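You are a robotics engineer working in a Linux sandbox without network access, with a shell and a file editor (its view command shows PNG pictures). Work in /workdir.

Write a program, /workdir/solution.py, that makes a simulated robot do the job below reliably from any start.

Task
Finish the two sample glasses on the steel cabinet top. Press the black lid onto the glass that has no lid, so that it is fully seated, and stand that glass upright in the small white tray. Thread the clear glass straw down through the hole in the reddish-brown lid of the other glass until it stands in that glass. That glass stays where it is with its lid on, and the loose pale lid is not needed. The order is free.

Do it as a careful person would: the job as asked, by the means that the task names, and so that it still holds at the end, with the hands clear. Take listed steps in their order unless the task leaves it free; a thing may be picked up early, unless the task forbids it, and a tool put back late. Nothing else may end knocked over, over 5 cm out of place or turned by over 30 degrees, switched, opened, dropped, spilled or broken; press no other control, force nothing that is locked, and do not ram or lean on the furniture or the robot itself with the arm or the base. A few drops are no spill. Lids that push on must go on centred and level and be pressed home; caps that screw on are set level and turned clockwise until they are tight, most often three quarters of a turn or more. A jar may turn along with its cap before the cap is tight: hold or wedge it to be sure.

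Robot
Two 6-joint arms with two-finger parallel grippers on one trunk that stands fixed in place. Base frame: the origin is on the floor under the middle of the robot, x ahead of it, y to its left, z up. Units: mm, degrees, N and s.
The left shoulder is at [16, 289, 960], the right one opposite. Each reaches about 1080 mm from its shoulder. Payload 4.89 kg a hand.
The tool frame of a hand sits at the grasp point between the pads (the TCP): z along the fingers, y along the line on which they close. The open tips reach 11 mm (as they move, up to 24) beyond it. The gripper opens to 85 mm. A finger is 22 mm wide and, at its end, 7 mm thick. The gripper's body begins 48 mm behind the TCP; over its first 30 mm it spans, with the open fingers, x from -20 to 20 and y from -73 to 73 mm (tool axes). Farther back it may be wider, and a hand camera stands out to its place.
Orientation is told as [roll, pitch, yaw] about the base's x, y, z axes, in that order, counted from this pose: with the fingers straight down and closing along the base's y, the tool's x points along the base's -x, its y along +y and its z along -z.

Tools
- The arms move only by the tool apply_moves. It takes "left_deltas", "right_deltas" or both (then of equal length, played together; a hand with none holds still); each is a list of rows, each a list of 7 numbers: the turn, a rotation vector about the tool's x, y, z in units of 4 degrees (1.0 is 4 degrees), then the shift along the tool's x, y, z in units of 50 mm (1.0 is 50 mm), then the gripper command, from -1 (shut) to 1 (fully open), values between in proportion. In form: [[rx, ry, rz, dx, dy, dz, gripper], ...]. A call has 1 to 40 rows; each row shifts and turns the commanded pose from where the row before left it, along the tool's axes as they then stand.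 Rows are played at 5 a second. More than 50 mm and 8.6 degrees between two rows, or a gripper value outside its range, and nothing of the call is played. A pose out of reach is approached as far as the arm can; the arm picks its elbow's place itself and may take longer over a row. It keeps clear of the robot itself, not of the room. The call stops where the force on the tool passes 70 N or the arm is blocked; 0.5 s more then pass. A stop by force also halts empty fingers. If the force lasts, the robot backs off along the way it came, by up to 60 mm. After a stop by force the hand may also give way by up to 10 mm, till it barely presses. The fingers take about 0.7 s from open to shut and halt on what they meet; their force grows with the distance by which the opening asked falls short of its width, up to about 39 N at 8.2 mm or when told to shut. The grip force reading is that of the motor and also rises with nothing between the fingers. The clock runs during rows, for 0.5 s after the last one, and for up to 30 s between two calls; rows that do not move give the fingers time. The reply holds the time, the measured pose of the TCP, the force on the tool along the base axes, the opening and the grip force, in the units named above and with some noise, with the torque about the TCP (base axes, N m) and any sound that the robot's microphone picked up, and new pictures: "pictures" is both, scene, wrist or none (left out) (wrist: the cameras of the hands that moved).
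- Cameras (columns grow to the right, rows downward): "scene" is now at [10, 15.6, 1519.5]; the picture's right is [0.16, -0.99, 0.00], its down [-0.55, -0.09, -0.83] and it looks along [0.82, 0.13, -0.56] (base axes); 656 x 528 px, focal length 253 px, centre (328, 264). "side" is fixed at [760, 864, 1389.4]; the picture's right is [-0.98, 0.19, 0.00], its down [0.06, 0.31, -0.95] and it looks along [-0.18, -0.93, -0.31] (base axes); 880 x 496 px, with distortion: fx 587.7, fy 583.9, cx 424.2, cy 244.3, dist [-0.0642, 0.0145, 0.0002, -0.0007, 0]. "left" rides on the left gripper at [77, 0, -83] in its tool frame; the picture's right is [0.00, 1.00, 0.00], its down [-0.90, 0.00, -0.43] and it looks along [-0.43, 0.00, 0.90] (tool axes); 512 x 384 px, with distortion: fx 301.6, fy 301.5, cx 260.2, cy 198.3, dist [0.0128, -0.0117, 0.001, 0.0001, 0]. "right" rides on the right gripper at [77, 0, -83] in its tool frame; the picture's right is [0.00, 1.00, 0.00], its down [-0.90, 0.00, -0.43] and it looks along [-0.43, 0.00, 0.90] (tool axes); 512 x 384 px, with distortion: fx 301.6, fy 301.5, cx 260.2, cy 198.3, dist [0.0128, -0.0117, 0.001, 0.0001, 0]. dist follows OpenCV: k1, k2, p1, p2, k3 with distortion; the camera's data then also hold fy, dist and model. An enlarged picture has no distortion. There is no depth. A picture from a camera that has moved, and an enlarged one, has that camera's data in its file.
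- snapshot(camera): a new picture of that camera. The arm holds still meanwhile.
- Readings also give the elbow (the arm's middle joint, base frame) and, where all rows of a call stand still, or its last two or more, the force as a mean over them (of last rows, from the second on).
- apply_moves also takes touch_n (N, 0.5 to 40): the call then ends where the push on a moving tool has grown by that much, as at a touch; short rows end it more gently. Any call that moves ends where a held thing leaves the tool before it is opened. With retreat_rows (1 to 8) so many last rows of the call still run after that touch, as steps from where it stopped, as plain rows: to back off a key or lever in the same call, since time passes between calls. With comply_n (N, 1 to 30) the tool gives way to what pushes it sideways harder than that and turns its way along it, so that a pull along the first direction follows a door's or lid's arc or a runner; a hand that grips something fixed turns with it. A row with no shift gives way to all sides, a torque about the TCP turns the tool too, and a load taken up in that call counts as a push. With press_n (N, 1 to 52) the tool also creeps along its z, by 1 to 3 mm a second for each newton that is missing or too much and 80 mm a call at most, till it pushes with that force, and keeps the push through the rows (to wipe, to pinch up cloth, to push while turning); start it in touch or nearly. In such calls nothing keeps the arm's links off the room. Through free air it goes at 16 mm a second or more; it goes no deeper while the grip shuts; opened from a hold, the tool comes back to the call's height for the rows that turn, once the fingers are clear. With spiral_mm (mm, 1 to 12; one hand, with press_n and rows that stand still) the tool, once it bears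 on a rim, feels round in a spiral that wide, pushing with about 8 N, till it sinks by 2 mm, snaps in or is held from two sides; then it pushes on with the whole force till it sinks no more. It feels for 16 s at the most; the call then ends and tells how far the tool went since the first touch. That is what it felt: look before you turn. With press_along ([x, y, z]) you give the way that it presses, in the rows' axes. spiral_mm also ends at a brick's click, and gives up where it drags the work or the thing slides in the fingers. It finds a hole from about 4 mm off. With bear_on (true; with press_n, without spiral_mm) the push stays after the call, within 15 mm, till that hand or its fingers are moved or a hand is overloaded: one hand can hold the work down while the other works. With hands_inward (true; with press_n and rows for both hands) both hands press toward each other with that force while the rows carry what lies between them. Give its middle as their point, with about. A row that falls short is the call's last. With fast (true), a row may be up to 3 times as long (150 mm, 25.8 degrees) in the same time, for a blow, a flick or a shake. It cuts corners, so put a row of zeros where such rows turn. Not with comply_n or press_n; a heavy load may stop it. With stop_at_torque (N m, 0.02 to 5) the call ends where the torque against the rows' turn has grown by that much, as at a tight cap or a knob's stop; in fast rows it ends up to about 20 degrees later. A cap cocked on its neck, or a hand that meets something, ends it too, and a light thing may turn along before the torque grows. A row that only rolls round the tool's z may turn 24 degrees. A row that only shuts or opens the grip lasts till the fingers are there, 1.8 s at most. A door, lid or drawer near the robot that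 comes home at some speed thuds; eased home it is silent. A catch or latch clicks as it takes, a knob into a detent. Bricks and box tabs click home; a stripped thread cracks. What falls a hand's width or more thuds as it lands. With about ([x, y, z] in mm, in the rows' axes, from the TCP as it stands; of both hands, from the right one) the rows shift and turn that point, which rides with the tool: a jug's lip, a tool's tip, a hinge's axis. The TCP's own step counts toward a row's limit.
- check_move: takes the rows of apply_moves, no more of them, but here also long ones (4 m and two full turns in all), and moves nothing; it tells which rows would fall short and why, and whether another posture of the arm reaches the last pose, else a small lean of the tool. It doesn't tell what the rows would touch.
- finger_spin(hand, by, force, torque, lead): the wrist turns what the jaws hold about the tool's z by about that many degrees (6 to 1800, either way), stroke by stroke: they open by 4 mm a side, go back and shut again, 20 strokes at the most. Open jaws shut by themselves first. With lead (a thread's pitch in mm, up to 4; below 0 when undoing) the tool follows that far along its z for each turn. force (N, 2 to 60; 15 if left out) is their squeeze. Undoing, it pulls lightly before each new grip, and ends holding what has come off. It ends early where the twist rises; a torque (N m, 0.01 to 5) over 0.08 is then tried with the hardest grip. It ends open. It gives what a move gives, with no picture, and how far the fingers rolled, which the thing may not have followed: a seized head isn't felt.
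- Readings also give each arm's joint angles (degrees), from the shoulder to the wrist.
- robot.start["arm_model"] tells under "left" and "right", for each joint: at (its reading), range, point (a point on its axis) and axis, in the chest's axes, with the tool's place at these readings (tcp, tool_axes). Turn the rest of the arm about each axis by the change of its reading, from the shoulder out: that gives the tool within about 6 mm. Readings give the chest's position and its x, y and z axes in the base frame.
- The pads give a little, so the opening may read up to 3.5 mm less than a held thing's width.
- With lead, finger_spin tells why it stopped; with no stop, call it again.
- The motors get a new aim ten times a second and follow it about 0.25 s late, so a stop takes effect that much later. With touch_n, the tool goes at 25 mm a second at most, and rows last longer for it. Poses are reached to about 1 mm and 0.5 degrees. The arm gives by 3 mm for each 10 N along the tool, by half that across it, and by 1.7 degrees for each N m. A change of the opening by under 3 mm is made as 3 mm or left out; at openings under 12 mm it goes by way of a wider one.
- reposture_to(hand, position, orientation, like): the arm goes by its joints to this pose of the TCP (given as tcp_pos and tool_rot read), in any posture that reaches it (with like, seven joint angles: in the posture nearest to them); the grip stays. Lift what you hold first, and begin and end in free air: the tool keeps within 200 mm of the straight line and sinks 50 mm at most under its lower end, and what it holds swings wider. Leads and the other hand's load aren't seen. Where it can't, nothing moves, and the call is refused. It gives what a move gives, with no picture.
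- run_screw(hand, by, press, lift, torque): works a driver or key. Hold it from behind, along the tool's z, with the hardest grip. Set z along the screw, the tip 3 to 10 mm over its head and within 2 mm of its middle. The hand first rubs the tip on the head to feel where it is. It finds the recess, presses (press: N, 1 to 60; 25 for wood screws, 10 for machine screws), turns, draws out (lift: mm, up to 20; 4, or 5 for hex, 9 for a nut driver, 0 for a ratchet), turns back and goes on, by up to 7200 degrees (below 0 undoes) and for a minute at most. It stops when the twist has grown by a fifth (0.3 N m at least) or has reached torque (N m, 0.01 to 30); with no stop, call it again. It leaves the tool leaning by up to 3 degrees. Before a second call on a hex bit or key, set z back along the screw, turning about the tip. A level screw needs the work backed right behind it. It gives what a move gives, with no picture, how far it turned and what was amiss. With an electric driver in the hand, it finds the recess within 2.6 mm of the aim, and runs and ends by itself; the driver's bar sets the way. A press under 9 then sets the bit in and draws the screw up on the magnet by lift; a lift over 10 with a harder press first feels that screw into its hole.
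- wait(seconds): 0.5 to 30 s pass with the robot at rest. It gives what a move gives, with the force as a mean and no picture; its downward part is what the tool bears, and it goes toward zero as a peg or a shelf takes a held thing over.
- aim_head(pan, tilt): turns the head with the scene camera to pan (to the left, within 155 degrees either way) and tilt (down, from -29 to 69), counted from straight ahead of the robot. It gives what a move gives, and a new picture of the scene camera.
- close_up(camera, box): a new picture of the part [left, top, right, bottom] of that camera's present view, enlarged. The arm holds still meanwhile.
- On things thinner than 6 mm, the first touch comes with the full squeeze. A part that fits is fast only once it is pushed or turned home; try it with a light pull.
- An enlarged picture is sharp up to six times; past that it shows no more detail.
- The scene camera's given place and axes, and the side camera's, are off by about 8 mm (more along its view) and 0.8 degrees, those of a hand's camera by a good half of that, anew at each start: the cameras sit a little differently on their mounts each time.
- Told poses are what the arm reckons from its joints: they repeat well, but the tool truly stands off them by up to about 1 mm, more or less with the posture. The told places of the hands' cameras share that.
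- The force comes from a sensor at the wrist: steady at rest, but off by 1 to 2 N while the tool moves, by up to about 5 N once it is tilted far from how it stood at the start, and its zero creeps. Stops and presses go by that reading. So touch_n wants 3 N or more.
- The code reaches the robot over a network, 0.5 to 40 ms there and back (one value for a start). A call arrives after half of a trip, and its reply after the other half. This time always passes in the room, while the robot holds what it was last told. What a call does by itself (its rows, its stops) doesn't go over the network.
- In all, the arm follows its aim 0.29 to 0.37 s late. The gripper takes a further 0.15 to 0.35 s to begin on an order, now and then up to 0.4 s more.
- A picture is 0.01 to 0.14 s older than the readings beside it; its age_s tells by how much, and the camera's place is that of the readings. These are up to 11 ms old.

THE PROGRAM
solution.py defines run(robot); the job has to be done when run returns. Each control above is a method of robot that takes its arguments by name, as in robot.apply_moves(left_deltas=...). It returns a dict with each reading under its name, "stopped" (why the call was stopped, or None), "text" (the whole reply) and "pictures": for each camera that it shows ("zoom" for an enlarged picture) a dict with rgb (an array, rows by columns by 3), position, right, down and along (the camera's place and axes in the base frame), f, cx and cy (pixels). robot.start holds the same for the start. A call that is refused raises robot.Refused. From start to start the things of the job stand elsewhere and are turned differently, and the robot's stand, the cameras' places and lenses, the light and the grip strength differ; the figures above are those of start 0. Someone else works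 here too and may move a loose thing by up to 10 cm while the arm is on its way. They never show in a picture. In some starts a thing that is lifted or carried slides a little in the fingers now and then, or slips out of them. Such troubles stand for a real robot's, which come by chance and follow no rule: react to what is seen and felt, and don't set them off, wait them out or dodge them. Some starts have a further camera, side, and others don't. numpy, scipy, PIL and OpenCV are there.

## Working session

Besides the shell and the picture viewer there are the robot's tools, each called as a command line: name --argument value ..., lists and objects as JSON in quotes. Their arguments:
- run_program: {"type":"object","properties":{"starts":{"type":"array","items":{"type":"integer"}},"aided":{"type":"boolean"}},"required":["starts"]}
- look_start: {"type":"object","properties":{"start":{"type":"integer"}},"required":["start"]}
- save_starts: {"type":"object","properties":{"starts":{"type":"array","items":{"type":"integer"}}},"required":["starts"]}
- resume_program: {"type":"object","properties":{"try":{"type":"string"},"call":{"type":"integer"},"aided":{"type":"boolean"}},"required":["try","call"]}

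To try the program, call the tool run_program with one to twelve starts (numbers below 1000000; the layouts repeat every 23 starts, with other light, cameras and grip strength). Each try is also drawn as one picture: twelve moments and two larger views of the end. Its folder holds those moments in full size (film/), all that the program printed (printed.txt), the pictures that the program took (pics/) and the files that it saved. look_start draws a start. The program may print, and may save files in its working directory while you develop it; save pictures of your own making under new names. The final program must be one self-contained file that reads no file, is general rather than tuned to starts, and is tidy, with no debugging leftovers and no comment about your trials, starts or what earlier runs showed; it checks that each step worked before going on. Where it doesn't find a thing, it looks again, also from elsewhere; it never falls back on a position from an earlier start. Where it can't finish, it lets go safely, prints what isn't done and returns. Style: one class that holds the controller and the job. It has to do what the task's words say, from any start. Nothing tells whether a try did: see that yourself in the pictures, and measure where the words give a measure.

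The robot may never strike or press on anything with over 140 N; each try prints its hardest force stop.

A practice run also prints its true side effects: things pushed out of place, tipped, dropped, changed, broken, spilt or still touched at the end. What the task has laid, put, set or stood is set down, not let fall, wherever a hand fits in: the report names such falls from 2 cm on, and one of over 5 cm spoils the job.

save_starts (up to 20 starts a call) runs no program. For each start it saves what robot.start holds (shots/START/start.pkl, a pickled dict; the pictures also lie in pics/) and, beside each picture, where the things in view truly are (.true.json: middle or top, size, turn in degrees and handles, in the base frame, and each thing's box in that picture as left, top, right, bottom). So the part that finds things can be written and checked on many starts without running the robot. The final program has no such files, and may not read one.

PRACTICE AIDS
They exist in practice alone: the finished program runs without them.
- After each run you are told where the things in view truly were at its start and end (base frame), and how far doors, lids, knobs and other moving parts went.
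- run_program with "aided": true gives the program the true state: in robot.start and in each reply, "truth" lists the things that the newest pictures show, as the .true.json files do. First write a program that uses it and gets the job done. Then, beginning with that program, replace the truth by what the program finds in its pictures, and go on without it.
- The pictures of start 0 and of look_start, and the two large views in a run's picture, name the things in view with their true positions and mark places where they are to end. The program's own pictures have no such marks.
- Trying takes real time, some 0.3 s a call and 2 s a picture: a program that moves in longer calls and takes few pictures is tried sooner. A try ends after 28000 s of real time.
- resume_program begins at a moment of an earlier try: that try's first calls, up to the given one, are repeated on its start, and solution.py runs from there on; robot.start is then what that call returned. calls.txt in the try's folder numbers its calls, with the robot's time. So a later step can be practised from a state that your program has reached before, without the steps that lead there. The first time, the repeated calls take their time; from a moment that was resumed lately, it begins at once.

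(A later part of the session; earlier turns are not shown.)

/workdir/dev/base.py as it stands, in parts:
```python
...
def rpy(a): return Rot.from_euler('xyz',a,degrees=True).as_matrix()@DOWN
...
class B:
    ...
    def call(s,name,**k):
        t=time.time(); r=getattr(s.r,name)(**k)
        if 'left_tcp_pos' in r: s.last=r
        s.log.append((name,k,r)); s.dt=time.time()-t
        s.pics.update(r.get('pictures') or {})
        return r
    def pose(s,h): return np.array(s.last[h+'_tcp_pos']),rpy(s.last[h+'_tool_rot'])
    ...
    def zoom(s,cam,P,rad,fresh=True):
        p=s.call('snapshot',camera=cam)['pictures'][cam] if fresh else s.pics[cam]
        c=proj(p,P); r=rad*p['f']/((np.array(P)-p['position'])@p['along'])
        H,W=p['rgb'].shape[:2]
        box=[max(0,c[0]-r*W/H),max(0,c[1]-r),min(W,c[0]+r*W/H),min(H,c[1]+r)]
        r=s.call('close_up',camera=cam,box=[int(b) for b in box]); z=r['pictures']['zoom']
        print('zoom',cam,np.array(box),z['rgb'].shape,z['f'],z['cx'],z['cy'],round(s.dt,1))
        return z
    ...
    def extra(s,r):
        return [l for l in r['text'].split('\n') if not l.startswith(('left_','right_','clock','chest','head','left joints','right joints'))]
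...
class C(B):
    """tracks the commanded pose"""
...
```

resume_program --try "runs/019_start8" --call 46 --aided true

```text
start 8: the program ran to its end; ended at 104 s after 72 calls; force stops 0; side effects: lidded glass is still touched; lidded glass/cap is still touched; picture: runs/028_start8/film.png
truly, at the start (base frame, mm): drinking glass middle [447.0, 127.0, 985.0], turned 84.0 degrees; white weighing tray top [595.0, 222.0, 913.0], turned 132.0 degrees; glass straw middle [682.0, -226.0, 915.0], turned -3.0 degrees; dark-lidded drinking glass middle [600.0, 50.0, 985.0], turned 148.0 degrees; dark bamboo lid middle [600.0, 50.0, 1058.0], turned 148.0 degrees; black plastic lid middle [460.0, -35.0, 927.0], turned -45.0 degrees
truly, at the end (base frame, mm): drinking glass middle [447.0, 127.0, 985.0], turned 84.0 degrees; white weighing tray top [595.0, 222.0, 913.0], turned 132.0 degrees; glass straw middle [682.0, -226.0, 915.0], turned -3.0 degrees; dark-lidded drinking glass middle [600.0, 51.0, 985.0], turned 148.0 degrees; dark bamboo lid middle [601.0, 48.0, 1066.0], turned 147.0 degrees; black plastic lid middle [460.0, -35.0, 927.0], turned -45.0 degrees; weighing tray middle [595.0, 222.0, 917.0], turned 132.0 degrees; top supply cabinet drawer middle [618.0, 89.0, 779.0], slid to 0.0 (shut 0.0, open 475.0); second supply cabinet drawer middle [618.0, 89.0, 635.0], slid to 0.0 (shut 0.0, open 475.0); bamboo lid middle [976.0, 71.0, 919.0], turned -45.0 degrees
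truly, parts that move: top supply cabinet drawer slides from 0 (shut) to 475 (open) mm: 0 at the start, 0 to 0 on the way, 0 at the end; second supply cabinet drawer slides from 0 (shut) to 475 (open) mm: 0 at the start, 0 to 0 on the way, 0 at the end
 ([601.0, 47.0, 1067.0], 10)]
-3 10 -4 [ 0.02 -2.09 -0.06] [10.3, -0.1, 0.2] [0.2, 6.6, 4.3] [0.08, -0.01, -0.03] [597.2, 44.4, 1022.5] [] [([601.0, 48.0, 985.0], 1), ([600.0, 47.0, 1066.0], 10)]
-4 10 -4 [ 0.02 -2.03 -0.76] [10.2, -0.1, 0.2] [-1.1, 7.0, 5.3] [0.04, -0.03, -0.05] [597.4, 44.3, 1022.5] [] [([601.0, 48.0, 985.0], 1), ([601.0, 47.0, 1066.0], 10)]
-5 10 -4 [-0.01 -1.89 -1.26] [10.3, 0.0, 0.2] [-1.2, 7.4, 6.1] [0.09, 0.08, -0.02] [597.3, 44.4, 1022.5] [] [([601.0, 48.0, 985.0], 1), ([601.0, 47.0, 1065.0], 10)]
-6 10 -4 [ 0.29 -1.65 -1.25] [10.4, 0.0, 0.2] [-1.6, 7.5, 8.0] [0.12, 0.09, -0.03] [597.4, 44.5, 1022.5] [] [([601.0, 48.0, 985.0], 1), ([601.0, 47.0, 1065.0], 10)]
-4 8 -4 [ 0.28 -1.85 -1.37] [8.5, -0.2, -0.2] [-0.6, 7.0, 3.6] [0.21, 0.0, 0.01] [597.4, 44.5, 1022.4] [] [([601.0, 48.0, 985.0], 0), ([601.0, 47.0, 1065.0], 8)]
-4 6 -4 [ 0.2  -1.85 -1.16] [6.6, 0.0, -0.1] [0.1, 6.3, 4.5] [0.28, 0.0, 0.01] [597.4, 44.5, 1022.4] [] [([601.0, 48.0, 985.0], 0), ([601.0, 47.0, 1065.0], 7)]
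-4 4 -4 [ 0.37 -1.97 -0.74] [4.4, -0.2, 0.0] [-1.5, 6.2, 4.7] [0.24, 0.08, -0.01] [597.4, 44.6, 1022.3] [] [([601.0, 48.0, 985.0], 0), ([601.0, 48.0, 1066.0], 4)]
-4 3 -4 [ 0.13 -2.24 -0.46] [3.4, -0.1, 0.1] [0.3, 7.0, 4.5] [0.27, -0.04, 0.02] [597.3, 44.3, 1022.4] [] [([601.0, 48.0, 985.0], 0), ([601.0, 47.0, 1066.0], 3)]
-4 2 -4 [ 0.41 -2.11 -0.38] [2.4, -0.3, 0.1] [-1.6, 6.7, 6.6] [0.41, -0.11, -0.03] [597.5, 44.4, 1022.3] [] [([601.0, 48.0, 985.0], 0), ([601.0, 48.0, 1066.0], 2)]
-4 1 -4 [ 0.74 -2.08 -0.19] [1.4, -0.1, 0.2] [-1.7, 6.1, 6.6] [0.4, -0.15, -0.02] [597.6, 44.5, 1022.3] [] [([601.0, 48.0, 985.0], 0), ([601.0, 48.0, 1066.0], 1)]
-4 0 -4 [ 0.45 -2.15  0.  ] [0.4, -0.4, 0.2] [-0.9, 6.3, 5.7] [0.35, -0.19, 0.02] [597.4, 44.5, 1022.3] [] [([601.0, 48.0, 985.0], 0), ([601.0, 48.0, 1067.0], 0)]
-4 -1 -4 [ 0.27 -3.41 -0.1 ] [-1.1, -0.2, -0.2] [0.6, 2.1, 5.7] [-0.03, -0.03, 0.02] [596.9, 46.2, 1022.1] [] [([600.0, 50.0, 985.0], 0), ([601.0, 47.0, 1066.0], 1)]
-5 0 -1 [ 0.51 -2.49 -0.1 ] [-0.5, -0.3, -0.2] [-0.2, -1.6, 6.8] [-0.06, -0.14, -0.06] [596.8, 47.1, 1022.0] [] [([600.0, 51.0, 985.0], 0), ([601.0, 48.0, 1067.0], 1)]
-7 0 -1 [ 0.65 -2.42 -0.1 ] [-0.6, -0.4, -0.2] [-1.1, -0.8, 10.7] [-0.1, -0.14, -0.06] [596.9, 47.1, 1022.0] [] [([600.0, 51.0, 985.0], 0), ([601.0, 48.0, 1066.0], 1)]
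-9 0 -1 [ 0.69 -2.42 -0.2 ] [-0.6, -0.5, -0.2] [-1.7, -0.5, 15.8] [-0.12, 0.01, -0.04] [596.9, 47.1, 1022.1] [] [([600.0, 51.0, 985.0], 0), ([601.0, 48.0, 1066.0], 1)]
```

```bash
cd /workdir; d=$(ls -d runs/*|tail -1); head -15 $d/printed.txt
```

```text
15 10 4 [-0.11  3.84 15.03] [10.1, 0.0, 0.1] [0.2, -0.3, -0.4] [0.01, 0.06, -0.01] [597.0, 46.8, 1022.2] [] [([601.0, 50.0, 985.0], 0), ([601.0, 53.0, 1082.0], 10)]
2 10 4 [0.39 3.64 3.03] [10.1, 0.0, 0.1] [0.5, -0.4, -0.4] [0.04, 0.08, -0.01] [597.1, 46.8, 1022.2] [] [([601.0, 50.0, 985.0], 0), ([601.0, 53.0, 1069.0], 10)]
2 10 1 [-0.21  1.14  2.53] [10.1, 0.0, 0.1] [0.0, -0.1, -1.3] [0.02, 0.02, -0.01] [597.1, 46.8, 1022.2] [] [([601.0, 50.0, 985.0], 0), ([600.0, 50.0, 1069.0], 10)]
2 10 -2 [ 0.13 -0.79  2.64] [10.3, -0.1, 0.1] [0.3, 3.3, -0.5] [0.06, 0.06, -0.01] [597.3, 45.8, 1022.2] [] [([601.0, 50.0, 985.0], 0), ([601.0, 48.0, 1069.0], 10)]
2 10 -4 [ 0.22 -2.05  2.75] [10.4, -0.1, 0.2] [0.2, 6.2, 0.0] [0.1, 0.04, -0.02] [597.3, 44.8, 1022.3] [] [([601.0, 49.0, 985.0], 0), ([601.0, 47.0, 1069.0], 10)]
1 10 -4 [ 0.59 -2.15  2.65] [10.4, 0.0, 0.2] [-0.8, 6.8, 1.7] [0.05, 0.09, -0.01] [597.6, 44.6, 1022.4] [] [([601.0, 48.0, 985.0], 0), ([601.0, 47.0, 1069.0], 10)]
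0 10 -4 [ 0.22 -2.29  2.34] [10.3, -0.1, 0.2] [0.0, 7.3, 4.0] [-0.01, 0.06, -0.01] [597.3, 44.5, 1022.4] [] [([601.0, 48.0, 985.0], 1), ([601.0, 46.0, 1069.0], 10)]
-1 10 -4 [ 0.42 -1.69  0.84] [10.3, -0.1, 0.2] [-1.1, 6.1, 3.1] [0.02, -0.01, -0.02] [597.4, 44.7, 1022.4] [] [([601.0, 49.0, 985.0], 0), ([601.0, 47.0, 1067.0], 10)]
-2 10 -4 [ 0.42 -1.99  0.64] [10.3, -0.1, 0.2] [-0.8, 6.6, 3.4] [0.07, 0.04, -0.01] [597.4, 44.5, 1022.4] [] [([601.0, 48.0, 985.0], 1), ([601.0, 47.0, 1067.0], 10)]
-3 10 -4 [ 0.02 -2.09 -0.06] [10.3, -0.1, 0.2] [0.2, 6.6, 4.3] [0.08, -0.01, -0.03] [597.2, 44.4, 1022.5] [] [([601.0, 48.0, 985.0], 1), ([600.0, 47.0, 1066.0], 10)]
-4 10 -4 [ 0.02 -2.03 -0.76] [10.2, -0.1, 0.2] [-1.1, 7.0, 5.3] [0.04, -0.03, -0.05] [597.4, 44.3, 1022.5] [] [([601.0, 48.0, 985.0], 1), ([601.0, 47.0, 1066.0], 10)]
-5 10 -4 [-0.01 -1.89 -1.26] [10.3, 0.0, 0.2] [-1.2, 7.4, 6.1] [0.09, 0.08, -0.02] [597.3, 44.4, 1022.5] [] [([601.0, 48.0, 985.0], 1), ([601.0, 47.0, 1065.0], 10)]
-6 10 -4 [ 0.29 -1.65 -1.25] [10.4, 0.0, 0.2] [-1.6, 7.5, 8.0] [0.12, 0.09, -0.03] [597.4, 44.5, 1022.5] [] [([601.0, 48.0, 985.0], 1), ([601.0, 47.0, 1065.0], 10)]
-4 8 -4 [ 0.28 -1.85 -1.37] [8.5, -0.2, -0.2] [-0.6, 7.0, 3.6] [0.21, 0.0, 0.01] [597.4, 44.5, 1022.4] [] [([601.0, 48.0, 985.0], 0), ([601.0, 47.0, 1065.0], 8)]
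-4 6 -4 [ 0.2  -1.85 -1.16] [6.6, 0.0, -0.1] [0.1, 6.3, 4.5] [0.28, 0.0, 0.01] [597.4, 44.5, 1022.4] [] [([601.0, 48.0, 985.0], 0), ([601.0, 47.0, 1065.0], 7)]
```

```bash
cd /workdir; sed -n 22,28p runs/027_start8/calls.txt; cat > dev/e1.py <<'EOF'
import io,contextlib
def run(robot):
    b=C(robot); b.g={'left':-1,'right':-1}
    G=np.array([447,127,0.]); a=np.array([0,0,27.])
    Rk=rpy([10,0,0]); b.cmd['left']=(G+[0,1-4,1059+2]-Rk@a,Rk)
    N=('black plastic lid','drinking glass')
    def q(f,*a,**k):
        with contextlib.redirect_stdout(io.StringIO()): return f(*a,**k)
    def t():
        r=b.call('snapshot',camera='left')
        return [(t.get('centre'),t.get('tilt')) for t in r.get('truth',[]) if t['name'] in N]
    def mv(z,roll=0,dy=0,step=1,turn=1):
        Rk=rpy([roll,0,0])
        r0=q(b.line,'left',G+[0,1+dy,1059+z]-Rk@a,Rk,step=step,turn=turn,about=a); r=q(b.still,'left',4)
        p,Rm=b.pose('left')
        print(z,roll,dy,p+Rm@a-G-[0,0,1059],r['left_tool_rot'],r['left_wrist_force'],r['left_wrist_torque'],b.extra(r0),t())
        return r0
    D=-9
    mv(2,10,D); mv(1,8,D)
    for z in (0,-2,-4): mv(z,6,D)
    for roll in (5,4,3,2,1,0,-1): mv(-5,roll,D)
    for z in (-6,-8,-10,-12,-14,-16,-18,-20,-22): mv(z,0,-1)
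    b.zoom('side',G+[0,0,1060],60)
EOF
cat dev/base.py dev/e1.py > solution.py
```

```text
22 33.9 s apply_moves
23 33.9 s snapshot
24 35.0 s apply_moves
25 36.4 s apply_moves
26 36.4 s snapshot
27 37.3 s apply_moves
28 38.7 s apply_moves
```

resume_program --try "runs/027_start8" --call 25 --aided true

```text
start 8: the program ran to its end; ended at 90 s after 65 calls; force stops 0; side effects: glass is still touched; black lid is still touched; picture: runs/029_start8/film.png
truly, at the start (base frame, mm): drinking glass middle [447.0, 127.0, 985.0], turned 84.0 degrees; white weighing tray top [595.0, 222.0, 913.0], turned 132.0 degrees; glass straw middle [682.0, -226.0, 915.0], turned -3.0 degrees; dark-lidded drinking glass middle [600.0, 50.0, 985.0], turned 148.0 degrees; dark bamboo lid middle [600.0, 50.0, 1058.0], turned 148.0 degrees; black plastic lid middle [460.0, -35.0, 927.0], turned -45.0 degrees
truly, at the end (base frame, mm): drinking glass middle [447.0, 127.0, 985.0], turned 84.0 degrees; white weighing tray top [595.0, 222.0, 913.0], turned 132.0 degrees; glass straw middle [682.0, -226.0, 915.0], turned -3.0 degrees; dark-lidded drinking glass middle [600.0, 50.0, 985.0], turned 148.0 degrees; black plastic lid middle [447.0, 125.0, 1075.0], turned -45.0 degrees; dark bamboo lid middle [600.0, 50.0, 1058.0], turned 148.0 degrees; weighing tray middle [595.0, 222.0, 917.0], turned 132.0 degrees; top supply cabinet drawer middle [618.0, 89.0, 779.0], slid to 0.0 (shut 0.0, open 475.0); second supply cabinet drawer middle [618.0, 89.0, 635.0], slid to 0.0 (shut 0.0, open 475.0)
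truly, parts that move: top supply cabinet drawer slides from 0 (shut) to 475 (open) mm: 0 at the start, 0 to 0 on the way, 0 at the end; second supply cabinet drawer slides from 0 (shut) to 475 (open) mm: 0 at the start, 0 to 0 on the way, 0 at the end
] [0.39, 0.27, 0.03] [] [([448.0, 124.0, 986.0], 3), ([447.0, 120.0, 1075.0], 7)]
-5 5 -9 [ 0.44 -5.18 -0.05] [6.0, -0.1, 0.2] [-0.9, 12.2, 12.0] [0.49, 0.22, 0.0] [] [([449.0, 124.0, 986.0], 2), ([447.0, 120.0, 1076.0], 6)]
-5 4 -9 [ 0.55 -5.    0.01] [5.1, -0.3, -0.1] [-1.7, 11.8, 12.0] [0.56, 0.04, -0.01] [] [([449.0, 124.0, 986.0], 2), ([447.0, 121.0, 1076.0], 5)]
-5 3 -9 [ 0.29 -4.92  0.07] [4.2, -0.4, -0.1] [-0.5, 12.1, 11.4] [0.59, -0.06, -0.03] [] [([448.0, 124.0, 986.0], 2), ([447.0, 121.0, 1076.0], 4)]
-5 2 -9 [-0.01 -5.15  0.55] [3.3, -0.4, -0.1] [-0.2, 11.4, 11.9] [0.67, -0.06, -0.01] [] [([448.0, 124.0, 986.0], 2), ([447.0, 121.0, 1076.0], 3)]
-5 1 -9 [ 0.84 -4.67  0.32] [2.4, -0.3, -0.1] [-1.4, 11.3, 12.0] [0.64, -0.05, 0.01] [] [([449.0, 124.0, 986.0], 2), ([448.0, 122.0, 1076.0], 3)]
-5 0 -9 [ 0.64 -4.99  0.51] [1.3, -0.3, -0.1] [-0.8, 12.5, 12.6] [0.66, -0.09, -0.02] [] [([448.0, 124.0, 986.0], 1), ([447.0, 122.0, 1076.0], 2)]
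-5 -1 -9 [ 0.3  -8.03 -0.1 ] [-0.7, 0.0, 0.0] [-0.5, 2.2, 10.5] [0.21, 0.03, 0.0] [] [([448.0, 125.0, 985.0], 0), ([447.0, 119.0, 1076.0], 1)]
-6 0 -1 [ 0.75 -2.88 -0.2 ] [-0.6, -0.1, 0.0] [-1.4, -3.1, 10.8] [-0.1, 0.03, 0.04] [] [([448.0, 127.0, 985.0], 0), ([447.0, 124.0, 1075.0], 0)]
-8 0 -1 [ 0.39 -2.53 -0.3 ] [-0.7, -0.2, 0.0] [0.9, -3.4, 14.4] [-0.13, -0.1, 0.02] [] [([448.0, 127.0, 985.0], 0), ([447.0, 125.0, 1075.0], 0)]
-10 0 -1 [ 0.39 -2.53 -0.3 ] [-0.7, -0.4, 0.0] [-0.5, -1.5, 19.3] [-0.11, -0.22, 0.05] [] [([447.0, 127.0, 985.0], 0), ([447.0, 125.0, 1075.0], 0)]
-12 0 -1 [ 0.69 -2.43 -0.5 ] [-0.7, -0.4, 0.0] [-1.0, -1.2, 24.4] [-0.11, -0.07, 0.12] [] [([447.0, 127.0, 985.0], 0), ([447.0, 125.0, 1075.0], 1)]
-14 0 -1 [ 0.84 -2.33 -1.9 ] [-0.7, -0.5, 0.0] [-0.8, -0.7, 26.2] [-0.11, -0.08, 0.11] [] [([447.0, 127.0, 985.0], 0), ([447.0, 125.0, 1075.0], 1)]
-16 0 -1 [ 0.94 -2.43 -4.  ] [-0.7, -0.5, 0.0] [-1.0, -0.8, 26.6] [-0.05, -0.02, -0.12] [] [([447.0, 127.0, 985.0], 0), ([447.0, 125.0, 1075.0], 1)]
-18 0 -1 [ 1.04 -1.98 -6.3 ] [-0.6, -0.5, 0.0] [-0.9, -1.1, 24.0] [-0.02, 0.0, -0.02] [] [([447.0, 127.0, 985.0], 0), ([447.0, 125.0, 1075.0], 1)]
-20 0 -1 [ 1.04 -2.38 -8.  ] [-0.6, -0.5, 0.0] [-0.4, -1.4, 25.7] [0.01, 0.01, 0.1] [] [([447.0, 127.0, 985.0], 0), ([447.0, 125.0, 1075.0], 1)]
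-22 0 -1 [ 1.14 -2.48 -9.7 ] [-0.6, -0.5, 0.0] [-1.2, -1.0, 26.0] [0.02, -0.1, -0.02] [] [([447.0, 127.0, 985.0], 0), ([447.0, 125.0, 1075.0], 1)]
zoom side [450.5  239.61 589.13 317.75] (497, 880, 3) 3447.5 -162.3 34.3 0.9
```

```bash
cd /workdir; d=$(ls -d runs/*|tail -1); head -12 $d/printed.txt
```

```text
2 10 -9 [-0.27 -5.68  2.35] [10.5, -0.1, 0.2] [-1.2, 12.3, 0.8] [0.15, 0.12, -0.01] [] [([448.0, 124.0, 986.0], 2), ([447.0, 118.0, 1078.0], 11)]
1 8 -9 [-0.3  -5.16  2.1 ] [8.6, 0.2, 0.1] [-0.3, 9.8, 0.9] [0.25, 0.24, 0.02] [] [([448.0, 125.0, 986.0], 3), ([446.0, 119.0, 1077.0], 9)]
0 6 -9 [-0.06 -5.7   1.09] [6.8, 0.1, 0.2] [-1.4, 10.9, 2.5] [0.26, 0.12, -0.01] [] [([448.0, 124.0, 986.0], 3), ([446.0, 120.0, 1076.0], 7)]
-2 6 -9 [ 0.04 -5.75  0.28] [6.7, 0.1, 0.2] [-1.5, 10.8, 4.6] [0.28, 0.16, -0.01] [] [([448.0, 124.0, 986.0], 3), ([447.0, 120.0, 1076.0], 7)]
-4 6 -9 [ 0.14 -5.41 -0.2 ] [7.0, 0.1, 0.2] [-2.0, 11.6, 9.3] [0.39, 0.27, 0.03] [] [([448.0, 124.0, 986.0], 3), ([447.0, 120.0, 1075.0], 7)]
-5 5 -9 [ 0.44 -5.18 -0.05] [6.0, -0.1, 0.2] [-0.9, 12.2, 12.0] [0.49, 0.22, 0.0] [] [([449.0, 124.0, 986.0], 2), ([447.0, 120.0, 1076.0], 6)]
-5 4 -9 [ 0.55 -5.    0.01] [5.1, -0.3, -0.1] [-1.7, 11.8, 12.0] [0.56, 0.04, -0.01] [] [([449.0, 124.0, 986.0], 2), ([447.0, 121.0, 1076.0], 5)]
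-5 3 -9 [ 0.29 -4.92  0.07] [4.2, -0.4, -0.1] [-0.5, 12.1, 11.4] [0.59, -0.06, -0.03] [] [([448.0, 124.0, 986.0], 2), ([447.0, 121.0, 1076.0], 4)]
-5 2 -9 [-0.01 -5.15  0.55] [3.3, -0.4, -0.1] [-0.2, 11.4, 11.9] [0.67, -0.06, -0.01] [] [([448.0, 124.0, 986.0], 2), ([447.0, 121.0, 1076.0], 3)]
-5 1 -9 [ 0.84 -4.67  0.32] [2.4, -0.3, -0.1] [-1.4, 11.3, 12.0] [0.64, -0.05, 0.01] [] [([449.0, 124.0, 986.0], 2), ([448.0, 122.0, 1076.0], 3)]
-5 0 -9 [ 0.64 -4.99  0.51] [1.3, -0.3, -0.1] [-0.8, 12.5, 12.6] [0.66, -0.09, -0.02] [] [([448.0, 124.0, 986.0], 1), ([447.0, 122.0, 1076.0], 2)]
-5 -1 -9 [ 0.3  -8.03 -0.1 ] [-0.7, 0.0, 0.0] [-0.5, 2.2, 10.5] [0.21, 0.03, 0.0] [] [([448.0, 125.0, 985.0], 0), ([447.0, 119.0, 1076.0], 1)]
```

```bash
cd /workdir; cat > dev/e1.py <<'EOF'
import io,contextlib
def run(robot):
    b=C(robot); b.g={'left':-1,'right':-1}
    G=np.array([600,51,0.]); a=np.array([0,0,18.])
    Rk=rpy([10,0,0]); b.cmd['left']=(G+[0,1,1078.5-18]-Rk@a,Rk)
    N=('dark bamboo lid','dark-lidded drinking glass')
    def q(f,*a,**k):
        with contextlib.redirect_stdout(io.StringIO()): return f(*a,**k)
    def mv(z,roll=0,dy=0,pr=True):
        Rk=rpy([roll,0,0])
        r0=q(b.line,'left',G+[0,1+dy,z-18]-Rk@a,Rk,step=1,turn=1,about=a); r=q(b.still,'left',4)
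        p,Rm=b.pose('left')
        if pr: print(z,roll,dy,p+Rm@[0,0,21.5]-G-[0,0,1058.7],r['left_tool_rot'],r['left_wrist_force'],r['left_wrist_torque'],b.extra(r0))
        return r0
    mv(1078.5,10,-4)
    for up in (1.5,3,5,12):
        print('up',up)
        if up>6:
            mv(1082,10,2); mv(1078.5+up,10,2); mv(1082,10,2); mv(1082,10,-4)
        else: mv(1078.5+up,10,-4)
        mv(1077.5,10,-4)
        for roll in (8,6,4,2,1,0): mv(1078,roll,-4)
        mv(1076,0,-2); mv(1078.5,0,-2,False); mv(1078.5,10,-2,False); mv(1078.5,10,-4)
EOF
cat dev/base.py dev/e1.py > solution.py
```

```text
(no output)
```

resume_program --try "runs/025_start54" --call 45 --aided true

```text
start 54: the program ran to its end; ended at 196 s after 104 calls; force stops 0; side effects: lidded glass/cap came off; lidded glass is still touched; lidded glass/cap is still touched; picture: runs/030_start54/film.png
truly, at the start (base frame, mm): drinking glass middle [447.0, 127.0, 985.0], turned 84.0 degrees; white weighing tray top [595.0, 222.0, 913.0], turned 132.0 degrees; glass straw middle [682.0, -226.0, 915.0], turned -3.0 degrees; dark-lidded drinking glass middle [600.0, 50.0, 985.0], turned 148.0 degrees; dark bamboo lid middle [600.0, 50.0, 1058.0], turned 148.0 degrees; black plastic lid middle [460.0, -35.0, 927.0], turned -45.0 degrees
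truly, at the end (base frame, mm): drinking glass middle [447.0, 127.0, 985.0], turned 84.0 degrees; white weighing tray top [595.0, 222.0, 913.0], turned 132.0 degrees; glass straw middle [682.0, -226.0, 915.0], turned -3.0 degrees; dark-lidded drinking glass middle [600.0, 49.0, 985.0], turned 148.0 degrees; dark bamboo lid middle [600.0, 48.0, 1065.0], turned 148.0 degrees; black plastic lid middle [460.0, -35.0, 927.0], turned -45.0 degrees; weighing tray middle [595.0, 222.0, 917.0], turned 132.0 degrees; top supply cabinet drawer middle [618.0, 89.0, 779.0], slid to 0.0 (shut 0.0, open 475.0); second supply cabinet drawer middle [618.0, 89.0, 635.0], slid to 0.0 (shut 0.0, open 475.0); bamboo lid middle [976.0, 71.0, 919.0], turned -45.0 degrees
truly, parts that move: top supply cabinet drawer slides from 0 (shut) to 475 (open) mm: 0 at the start, 0 to 0 on the way, 0 at the end; second supply cabinet drawer slides from 0 (shut) to 475 (open) mm: 0 at the start, 0 to 0 on the way, 0 at the end
 -2.18 -2.03] [4.6, -0.2, 0.2] [-0.4, 5.8, 1.3] [0.22, 0.0, 0.0] []
1078 2 -4 [-0.47 -2.15 -1.17] [2.8, -0.1, 0.2] [0.8, 5.7, 3.6] [0.31, -0.04, 0.01] []
1078 1 -4 [-0.4  -2.36 -0.79] [1.7, 0.0, 0.0] [-0.4, 6.9, 4.4] [0.27, 0.06, 0.01] []
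1078 0 -4 [-0.36 -2.15 -1.3 ] [0.4, -0.1, 0.1] [-1.2, 5.3, 2.6] [0.04, 0.05, 0.02] []
1076 0 -2 [-0.43 -1.39 -2.2 ] [0.3, -0.2, 0.1] [-0.6, 2.7, 4.9] [0.07, 0.03, 0.01] []
1078.5 10 -4 [-0.31 -1.56 -1.65] [10.3, 0.0, 0.2] [-1.1, 6.6, 3.0] [0.09, -0.05, 0.02] []
up 5
1083.5 10 -4 [-0.59 -1.72 -0.05] [10.4, 0.2, 0.3] [0.0, 5.6, -4.6] [0.16, 0.02, 0.05] []
1077.5 10 -4 [-0.12 -1.99 -1.16] [10.2, 0.0, 0.3] [-0.6, 6.7, 4.7] [0.06, 0.01, 0.05] []
1078 8 -4 [-0.11 -2.02 -1.96] [8.5, 0.0, 0.1] [-0.2, 6.7, 3.0] [0.1, -0.03, 0.03] []
1078 6 -4 [-0.03 -2.5  -2.47] [6.4, -0.2, 0.2] [-1.1, 6.7, 2.1] [0.06, 0.03, 0.01] []
1078 4 -4 [-0.53 -2.11 -1.93] [4.5, -0.2, 0.0] [-0.1, 6.0, 1.8] [0.24, -0.02, 0.03] []
1078 2 -4 [-0.15 -2.19 -1.58] [2.7, -0.4, 0.1] [-0.6, 6.4, 4.1] [0.36, 0.03, 0.02] []
1078 1 -4 [-0.16 -2.06 -1.19] [1.7, -0.1, 0.1] [-0.6, 5.4, 3.5] [0.27, 0.03, 0.02] []
1078 0 -4 [-0.14 -2.69 -1.5 ] [0.3, 0.1, 0.2] [-0.4, 6.7, 2.0] [0.11, 0.11, 0.0] []
1076 0 -2 [-0.3  -1.56 -2.1 ] [0.1, 0.0, 0.2] [-0.5, 3.4, 5.1] [0.06, 0.03, 0.01] []
1078.5 10 -4 [-0.39 -1.87 -1.57] [10.0, 0.2, 0.2] [-0.8, 7.2, 3.0] [0.03, -0.02, 0.02] []
up 12
1082 10 2 [-0.84  2.42  1.21] [9.7, 0.1, 0.1] [0.5, 0.0, 1.2] [-0.05, 0.04, 0.02] []
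1090.5 10 2 [-1.14  2.32  9.51] [9.7, 0.1, 0.1] [0.1, 0.2, -0.6] [-0.01, 0.0, 0.01] []
1082 10 2 [-0.74  2.52  1.31] [9.7, 0.1, 0.1] [0.2, 0.3, 1.0] [-0.09, -0.03, 0.03] []
1082 10 -4 [-0.48 -2.37  1.63] [10.0, 0.2, 0.1] [-0.8, 6.1, 1.6] [0.09, -0.02, -0.01] []
1077.5 10 -4 [-0.55 -2.47 -0.07] [10.0, 0.1, 0.2] [-0.4, 7.1, 7.6] [0.1, 0.03, 0.02] []
1078 8 -4 [-0.25 -2.1  -0.27] [8.3, 0.1, 0.2] [0.1, 6.1, 6.9] [0.15, 0.2, 0.05] []
1078 6 -4 [-0.07 -2.54 -0.47] [6.3, -0.1, 0.1] [-1.1, 7.1, 4.7] [0.15, 0.08, 0.02] []
1078 4 -4 [-0.03 -2.51 -0.33] [4.5, -0.2, 0.2] [0.2, 6.4, 6.5] [0.24, -0.07, 0.02] []
1078 2 -4 [-0.07 -2.75 -0.07] [2.8, -0.1, 0.2] [1.2, 6.7, 7.3] [0.33, 0.03, 0.03] []
1078 1 -4 [-0.36 -2.7   0.11] [1.6, -0.1, 0.2] [-0.6, 7.1, 7.7] [0.29, -0.07, 0.01] []
1078 0 -4 [-0.43 -2.61  0.3 ] [0.5, -0.2, 0.1] [0.6, 6.6, 6.2] [0.27, -0.09, 0.04] []
1076 0 -2 [ 0.24 -1.69  0.2 ] [0.3, -0.1, 0.2] [1.0, 4.1, 9.8] [0.15, 0.11, 0.08] []
1078.5 10 -4 [-0.49 -1.93 -1.17] [10.1, 0.2, 0.2] [1.4, 7.0, 2.7] [0.11, 0.07, 0.02] []
```

```bash
cd /workdir; d=$(ls -d runs/*|tail -1); head -28 $d/printed.txt
```

```text
1078.5 10 -4 [-0.34 -1.66 -1.25] [10.3, 0.1, 0.1] [1.8, 5.7, 1.2] [0.05, 0.04, 0.02] []
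up 1.5
1080.0 10 -4 [-0.08 -1.76 -1.15] [10.3, 0.2, 0.1] [0.1, 5.7, -0.6] [0.08, -0.02, 0.01] []
1077.5 10 -4 [-0.35 -1.96 -1.25] [10.3, 0.1, 0.2] [1.3, 6.1, 2.8] [0.06, -0.02, 0.01] []
1078 8 -4 [-0.34 -2.02 -1.56] [8.5, -0.2, 0.2] [1.4, 5.9, 1.9] [0.13, -0.07, 0.01] []
1078 6 -4 [-0.43 -2.1  -1.67] [6.4, -0.2, 0.1] [0.8, 5.7, 1.2] [0.15, 0.04, 0.03] []
1078 4 -4 [-0.27 -2.09 -1.54] [4.3, -0.1, 0.2] [1.7, 5.0, 1.5] [0.15, 0.09, 0.02] []
1078 2 -4 [-0.37 -2.39 -0.98] [2.7, -0.1, 0.2] [1.5, 6.0, 4.2] [0.3, -0.03, 0.0] []
1078 1 -4 [-0.52 -2.34 -0.49] [1.5, -0.2, 0.0] [1.1, 6.3, 3.6] [0.24, -0.03, 0.02] []
1078 0 -4 [-0.34 -2.13 -1.6 ] [0.2, 0.1, 0.1] [0.8, 5.0, 1.7] [0.13, 0.04, 0.01] []
1076 0 -2 [-0.14 -1.46 -2.2 ] [0.1, 0.1, 0.1] [0.2, 2.9, 3.1] [0.08, 0.06, 0.0] []
1078.5 10 -4 [ 0.02 -1.66 -1.15] [10.3, -0.1, 0.3] [-0.4, 6.4, 2.9] [0.09, 0.05, 0.04] []
up 3
1081.5 10 -4 [-0.22 -1.72 -0.85] [10.4, 0.0, 0.3] [0.2, 6.0, -2.1] [0.09, 0.04, 0.05] []
1077.5 10 -4 [ 0.02 -1.86 -1.15] [10.3, -0.1, 0.3] [-0.5, 6.5, 4.9] [0.07, 0.05, 0.04] []
1078 8 -4 [-0.17 -1.92 -1.66] [8.5, -0.1, 0.1] [0.1, 6.2, 2.3] [0.16, 0.0, 0.04] []
1078 6 -4 [-0.08 -2.34 -1.77] [6.3, 0.2, 0.1] [-0.6, 6.0, 1.5] [0.09, 0.12, 0.0] []
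1078 4 -4 [ 0.07 -2.18 -2.03] [4.6, -0.2, 0.2] [-0.4, 5.8, 1.3] [0.22, 0.0, 0.0] []
1078 2 -4 [-0.47 -2.15 -1.17] [2.8, -0.1, 0.2] [0.8, 5.7, 3.6] [0.31, -0.04, 0.01] []
1078 1 -4 [-0.4  -2.36 -0.79] [1.7, 0.0, 0.0] [-0.4, 6.9, 4.4] [0.27, 0.06, 0.01] []
1078 0 -4 [-0.36 -2.15 -1.3 ] [0.4, -0.1, 0.1] [-1.2, 5.3, 2.6] [0.04, 0.05, 0.02] []
1076 0 -2 [-0.43 -1.39 -2.2 ] [0.3, -0.2, 0.1] [-0.6, 2.7, 4.9] [0.07, 0.03, 0.01] []
1078.5 10 -4 [-0.31 -1.56 -1.65] [10.3, 0.0, 0.2] [-1.1, 6.6, 3.0] [0.09, -0.05, 0.02] []
up 5
1083.5 10 -4 [-0.59 -1.72 -0.05] [10.4, 0.2, 0.3] [0.0, 5.6, -4.6] [0.16, 0.02, 0.05] []
1077.5 10 -4 [-0.12 -1.99 -1.16] [10.2, 0.0, 0.3] [-0.6, 6.7, 4.7] [0.06, 0.01, 0.05] []
1078 8 -4 [-0.11 -2.02 -1.96] [8.5, 0.0, 0.1] [-0.2, 6.7, 3.0] [0.1, -0.03, 0.03] []
1078 6 -4 [-0.03 -2.5  -2.47] [6.4, -0.2, 0.2] [-1.1, 6.7, 2.1] [0.06, 0.03, 0.01] []
```

```bash
cd /workdir; ls; ls dev; cat dev/base.py; cat dev/e1.py; ls runs | tail -5
```

```text
dev
pics
runs
shots
solution.py
start0
base.py
e1.py
mont.py
summ.py
top.py
import numpy as np, cv2, pickle, time
from scipy.spatial.transform import Rotation as Rot
np.set_printoptions(precision=2,suppress=True,linewidth=160)
DOWN=np.diag([-1.,1,-1])
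def rpy(a): return Rot.from_euler('xyz',a,degrees=True).as_matrix()@DOWN
def proj(p,P):
    d=np.asarray(P,float)-p['position']; x=d@p['right']; y=d@p['down']; z=d@p['along']
    x=x/z;y=y/z
    if 'dist' in p and p['dist'] is not None:
        k1,k2,p1,p2,k3=p['dist']; r=x*x+y*y; g=1+k1*r+k2*r*r+k3*r**3
        x,y=x*g+2*p1*x*y+p2*(r+2*x*x),y*g+p1*(r+2*y*y)+2*p2*x*y
    return np.stack([p['f']*x+p['cx'],p.get('fy',p['f'])*y+p['cy']],-1)
class B:
    def __init__(s,robot):
        s.r=robot; s.last=robot.start; s.g={'left':1.,'right':1.}; s.log=[]; s.pics=dict(robot.start['pictures'])
        s.truth={t['name']:t for t in robot.start.get('truth',[])} if not isinstance(robot.start.get('truth'),dict) else robot.start['truth']
    def call(s,name,**k):
        t=time.time(); r=getattr(s.r,name)(**k)
        if 'left_tcp_pos' in r: s.last=r
        s.log.append((name,k,r)); s.dt=time.time()-t
        s.pics.update(r.get('pictures') or {})
        return r
    def pose(s,h): return np.array(s.last[h+'_tcp_pos']),rpy(s.last[h+'_tool_rot'])
    def rows(s,h,p,R,g=None,step=40,turn=7):
        p0,R0=s.pose(h); p=np.array(p,float)
        if g is not None: s.g[h]=g
        rv=Rot.from_matrix(R0.T@R).as_rotvec()
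        n=int(max(1,np.ceil(np.linalg.norm(p-p0)/step),np.ceil(np.degrees(np.linalg.norm(rv))/turn)))
        out=[]
        for i in range(n):
            Ri=R0@Rot.from_rotvec(rv*i/n).as_matrix()
            out.append([*(np.degrees(rv)/n/4),*(Ri.T@(p-p0)/n/50),s.g[h]])
        return [[float(x) for x in r] for r in out]
    def go(s,h,p,R,g=None,step=40,turn=7,**k):
        rows=s.rows(h,p,R,g,step,turn)
        for i in range(0,len(rows),40):
            r=s.call('apply_moves',**{h+'_deltas':rows[i:i+40]},**k)
            if r['stopped']: break
        p1,R1=s.pose(h)
        print(h,'go',np.array(p,float),'err',p1-p,round(np.degrees(Rot.from_matrix(R1.T@R).magnitude()),2),'F',r[h+'_wrist_force'],'w',r[h+'_grip_width'],r[h+'_grip_force'],'stop',r['stopped'],'t',r['clock'],round(s.dt,1))
        return r
    def grip(s,h,g):
        s.g[h]=g
        r=s.call('apply_moves',**{h+'_deltas':[[0,0,0,0,0,0,g]]*3})
        print(h,'grip',g,r[h+'_grip_width'],r[h+'_grip_force'],r[h+'_wrist_force'])
        return r
    def zoom(s,cam,P,rad,fresh=True):
        p=s.call('snapshot',camera=cam)['pictures'][cam] if fresh else s.pics[cam]
        c=proj(p,P); r=rad*p['f']/((np.array(P)-p['position'])@p['along'])
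        H,W=p['rgb'].shape[:2]
        box=[max(0,c[0]-r*W/H),max(0,c[1]-r),min(W,c[0]+r*W/H),min(H,c[1]+r)]
        r=s.call('close_up',camera=cam,box=[int(b) for b in box]); z=r['pictures']['zoom']
        print('zoom',cam,np.array(box),z['rgb'].shape,z['f'],z['cx'],z['cy'],round(s.dt,1))
        return z
    def save(s): pickle.dump((s.r.start,s.log),open('log.pkl','wb'))
    def tr(s,*names):
        r=s.call('snapshot',camera='side')
        for t in r.get('truth',[]):
            if t['name'] in names: print('   TRUE',t['name'],t.get('centre'),'tilt',t.get('tilt'),'yaw',t.get('yaw'),t.get('foot_top_z'))
    def still(s,h,n=3,**k):
        r=s.call('apply_moves',**{h+'_deltas':[[0,0,0,0,0,0,s.g[h]]]*n},**k)
        print(h,'still',k,r[h+'_tcp_pos'],r[h+'_tool_rot'],'F',r[h+'_wrist_force'],r[h+'_wrist_torque'],'w',r[h+'_grip_width'],r[h+'_grip_force'],'stop',r['stopped'],'t',r['clock'],s.extra(r))
        return r
    def extra(s,r):
        return [l for l in r['text'].split('\n') if not l.startswith(('left_','right_','clock','chest','head','left joints','right joints'))]
    def fine(s,h,p,R,tol=0.25,n=6):
        p=np.array(p,float)
        for i in range(n):
            rows=s.rows(h,p,R); r=s.call('apply_moves',**{h+'_deltas':rows})
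            p1,R1=s.pose(h); e=np.degrees(Rot.from_matrix(R1.T@R).magnitude())
            print('  fine',p1-p,round(e,2))
            if np.linalg.norm((p1-p)[:2])<tol and e<0.3: break
class C(B):
    """tracks the commanded pose"""
    def __init__(s,robot):
        super().__init__(robot); s.cmd={h:B.pose(s,h) for h in ('left','right')}
    def sync(s,h): s.cmd[h]=B.pose(s,h)
    def path(s,h,poses,**k):
        p0,R0=s.cmd[h]; rows=[]
        for p,R in poses:
            rv=Rot.from_matrix(R0.T@R).as_rotvec()
            rows.append([float(x) for x in [*(np.degrees(rv)/4),*(R0.T@(p-p0)/50),s.g[h]]]); p0,R0=np.array(p,float),R
        r=s.call('apply_moves',**{h+'_deltas':rows},**k); s.cmd[h]=(p0,R0)
        p1,R1=s.pose(h)
        print(h,'path',p1,'err',p1-p0,round(np.degrees(Rot.from_matrix(R1.T@R0).magnitude()),2),'F',r[h+'_wrist_force'],r[h+'_wrist_torque'],'w',r[h+'_grip_width'],'stop',(r['stopped'] or '')[:60],'t',r['clock'])
        if r['stopped']: s.sync(h)
        return r
    def line(s,h,p,R,step=40,turn=7,about=np.zeros(3),**k):
        p0,R0=s.cmd[h]; p=np.array(p,float)
        rv=Rot.from_matrix(R0.T@R).as_rotvec()
        n=int(max(1,np.ceil(np.linalg.norm(p-p0)/step),np.ceil(np.degrees(np.linalg.norm(rv))/turn)))
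        a0,a1=p0+R0@about,p+R@about
        poses=[]
        for i in range(1,n+1):
            Ri=R0@Rot.from_rotvec(rv*i/n).as_matrix(); poses.append((a0+(a1-a0)*i/n-Ri@about,Ri))
        for i in range(0,n,40):
            r=s.path(h,poses[i:i+40],**k)
            if r['stopped']: break
        return r
    def t1(s,*names):
        r=s.call('snapshot',camera='left')
        return {t['name'][:5]:(t.get('centre'),t.get('tilt'),t.get('yaw')) for t in r.get('truth',[]) if t['name'] in names}
import io,contextlib
def run(robot):
    b=C(robot); b.g={'left':-1,'right':-1}
    G=np.array([600,51,0.]); a=np.array([0,0,18.])
    Rk=rpy([10,0,0]); b.cmd['left']=(G+[0,1,1078.5-18]-Rk@a,Rk)
    N=('dark bamboo lid','dark-lidded drinking glass')
    def q(f,*a,**k):
        with contextlib.redirect_stdout(io.StringIO()): return f(*a,**k)
    def mv(z,roll=0,dy=0,pr=True):
        Rk=rpy([roll,0,0])
        r0=q(b.line,'left',G+[0,1+dy,z-18]-Rk@a,Rk,step=1,turn=1,about=a); r=q(b.still,'left',4)
        p,Rm=b.pose('left')
        if pr: print(z,roll,dy,p+Rm@[0,0,21.5]-G-[0,0,1058.7],r['left_tool_rot'],r['left_wrist_force'],r['left_wrist_torque'],b.extra(r0))
        return r0
    mv(1078.5,10,-4)
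    for up in (1.5,3,5,12):
        print('up',up)
        if up>6:
            mv(1082,10,2); mv(1078.5+up,10,2); mv(1082,10,2); mv(1082,10,-4)
        else: mv(1078.5+up,10,-4)
        mv(1077.5,10,-4)
        for roll in (8,6,4,2,1,0): mv(1078,roll,-4)
        mv(1076,0,-2); mv(1078.5,0,-2,False); mv(1078.5,10,-2,False); mv(1078.5,10,-4)
026_start54
027_start8
028_start8
029_start8
030_start54
```

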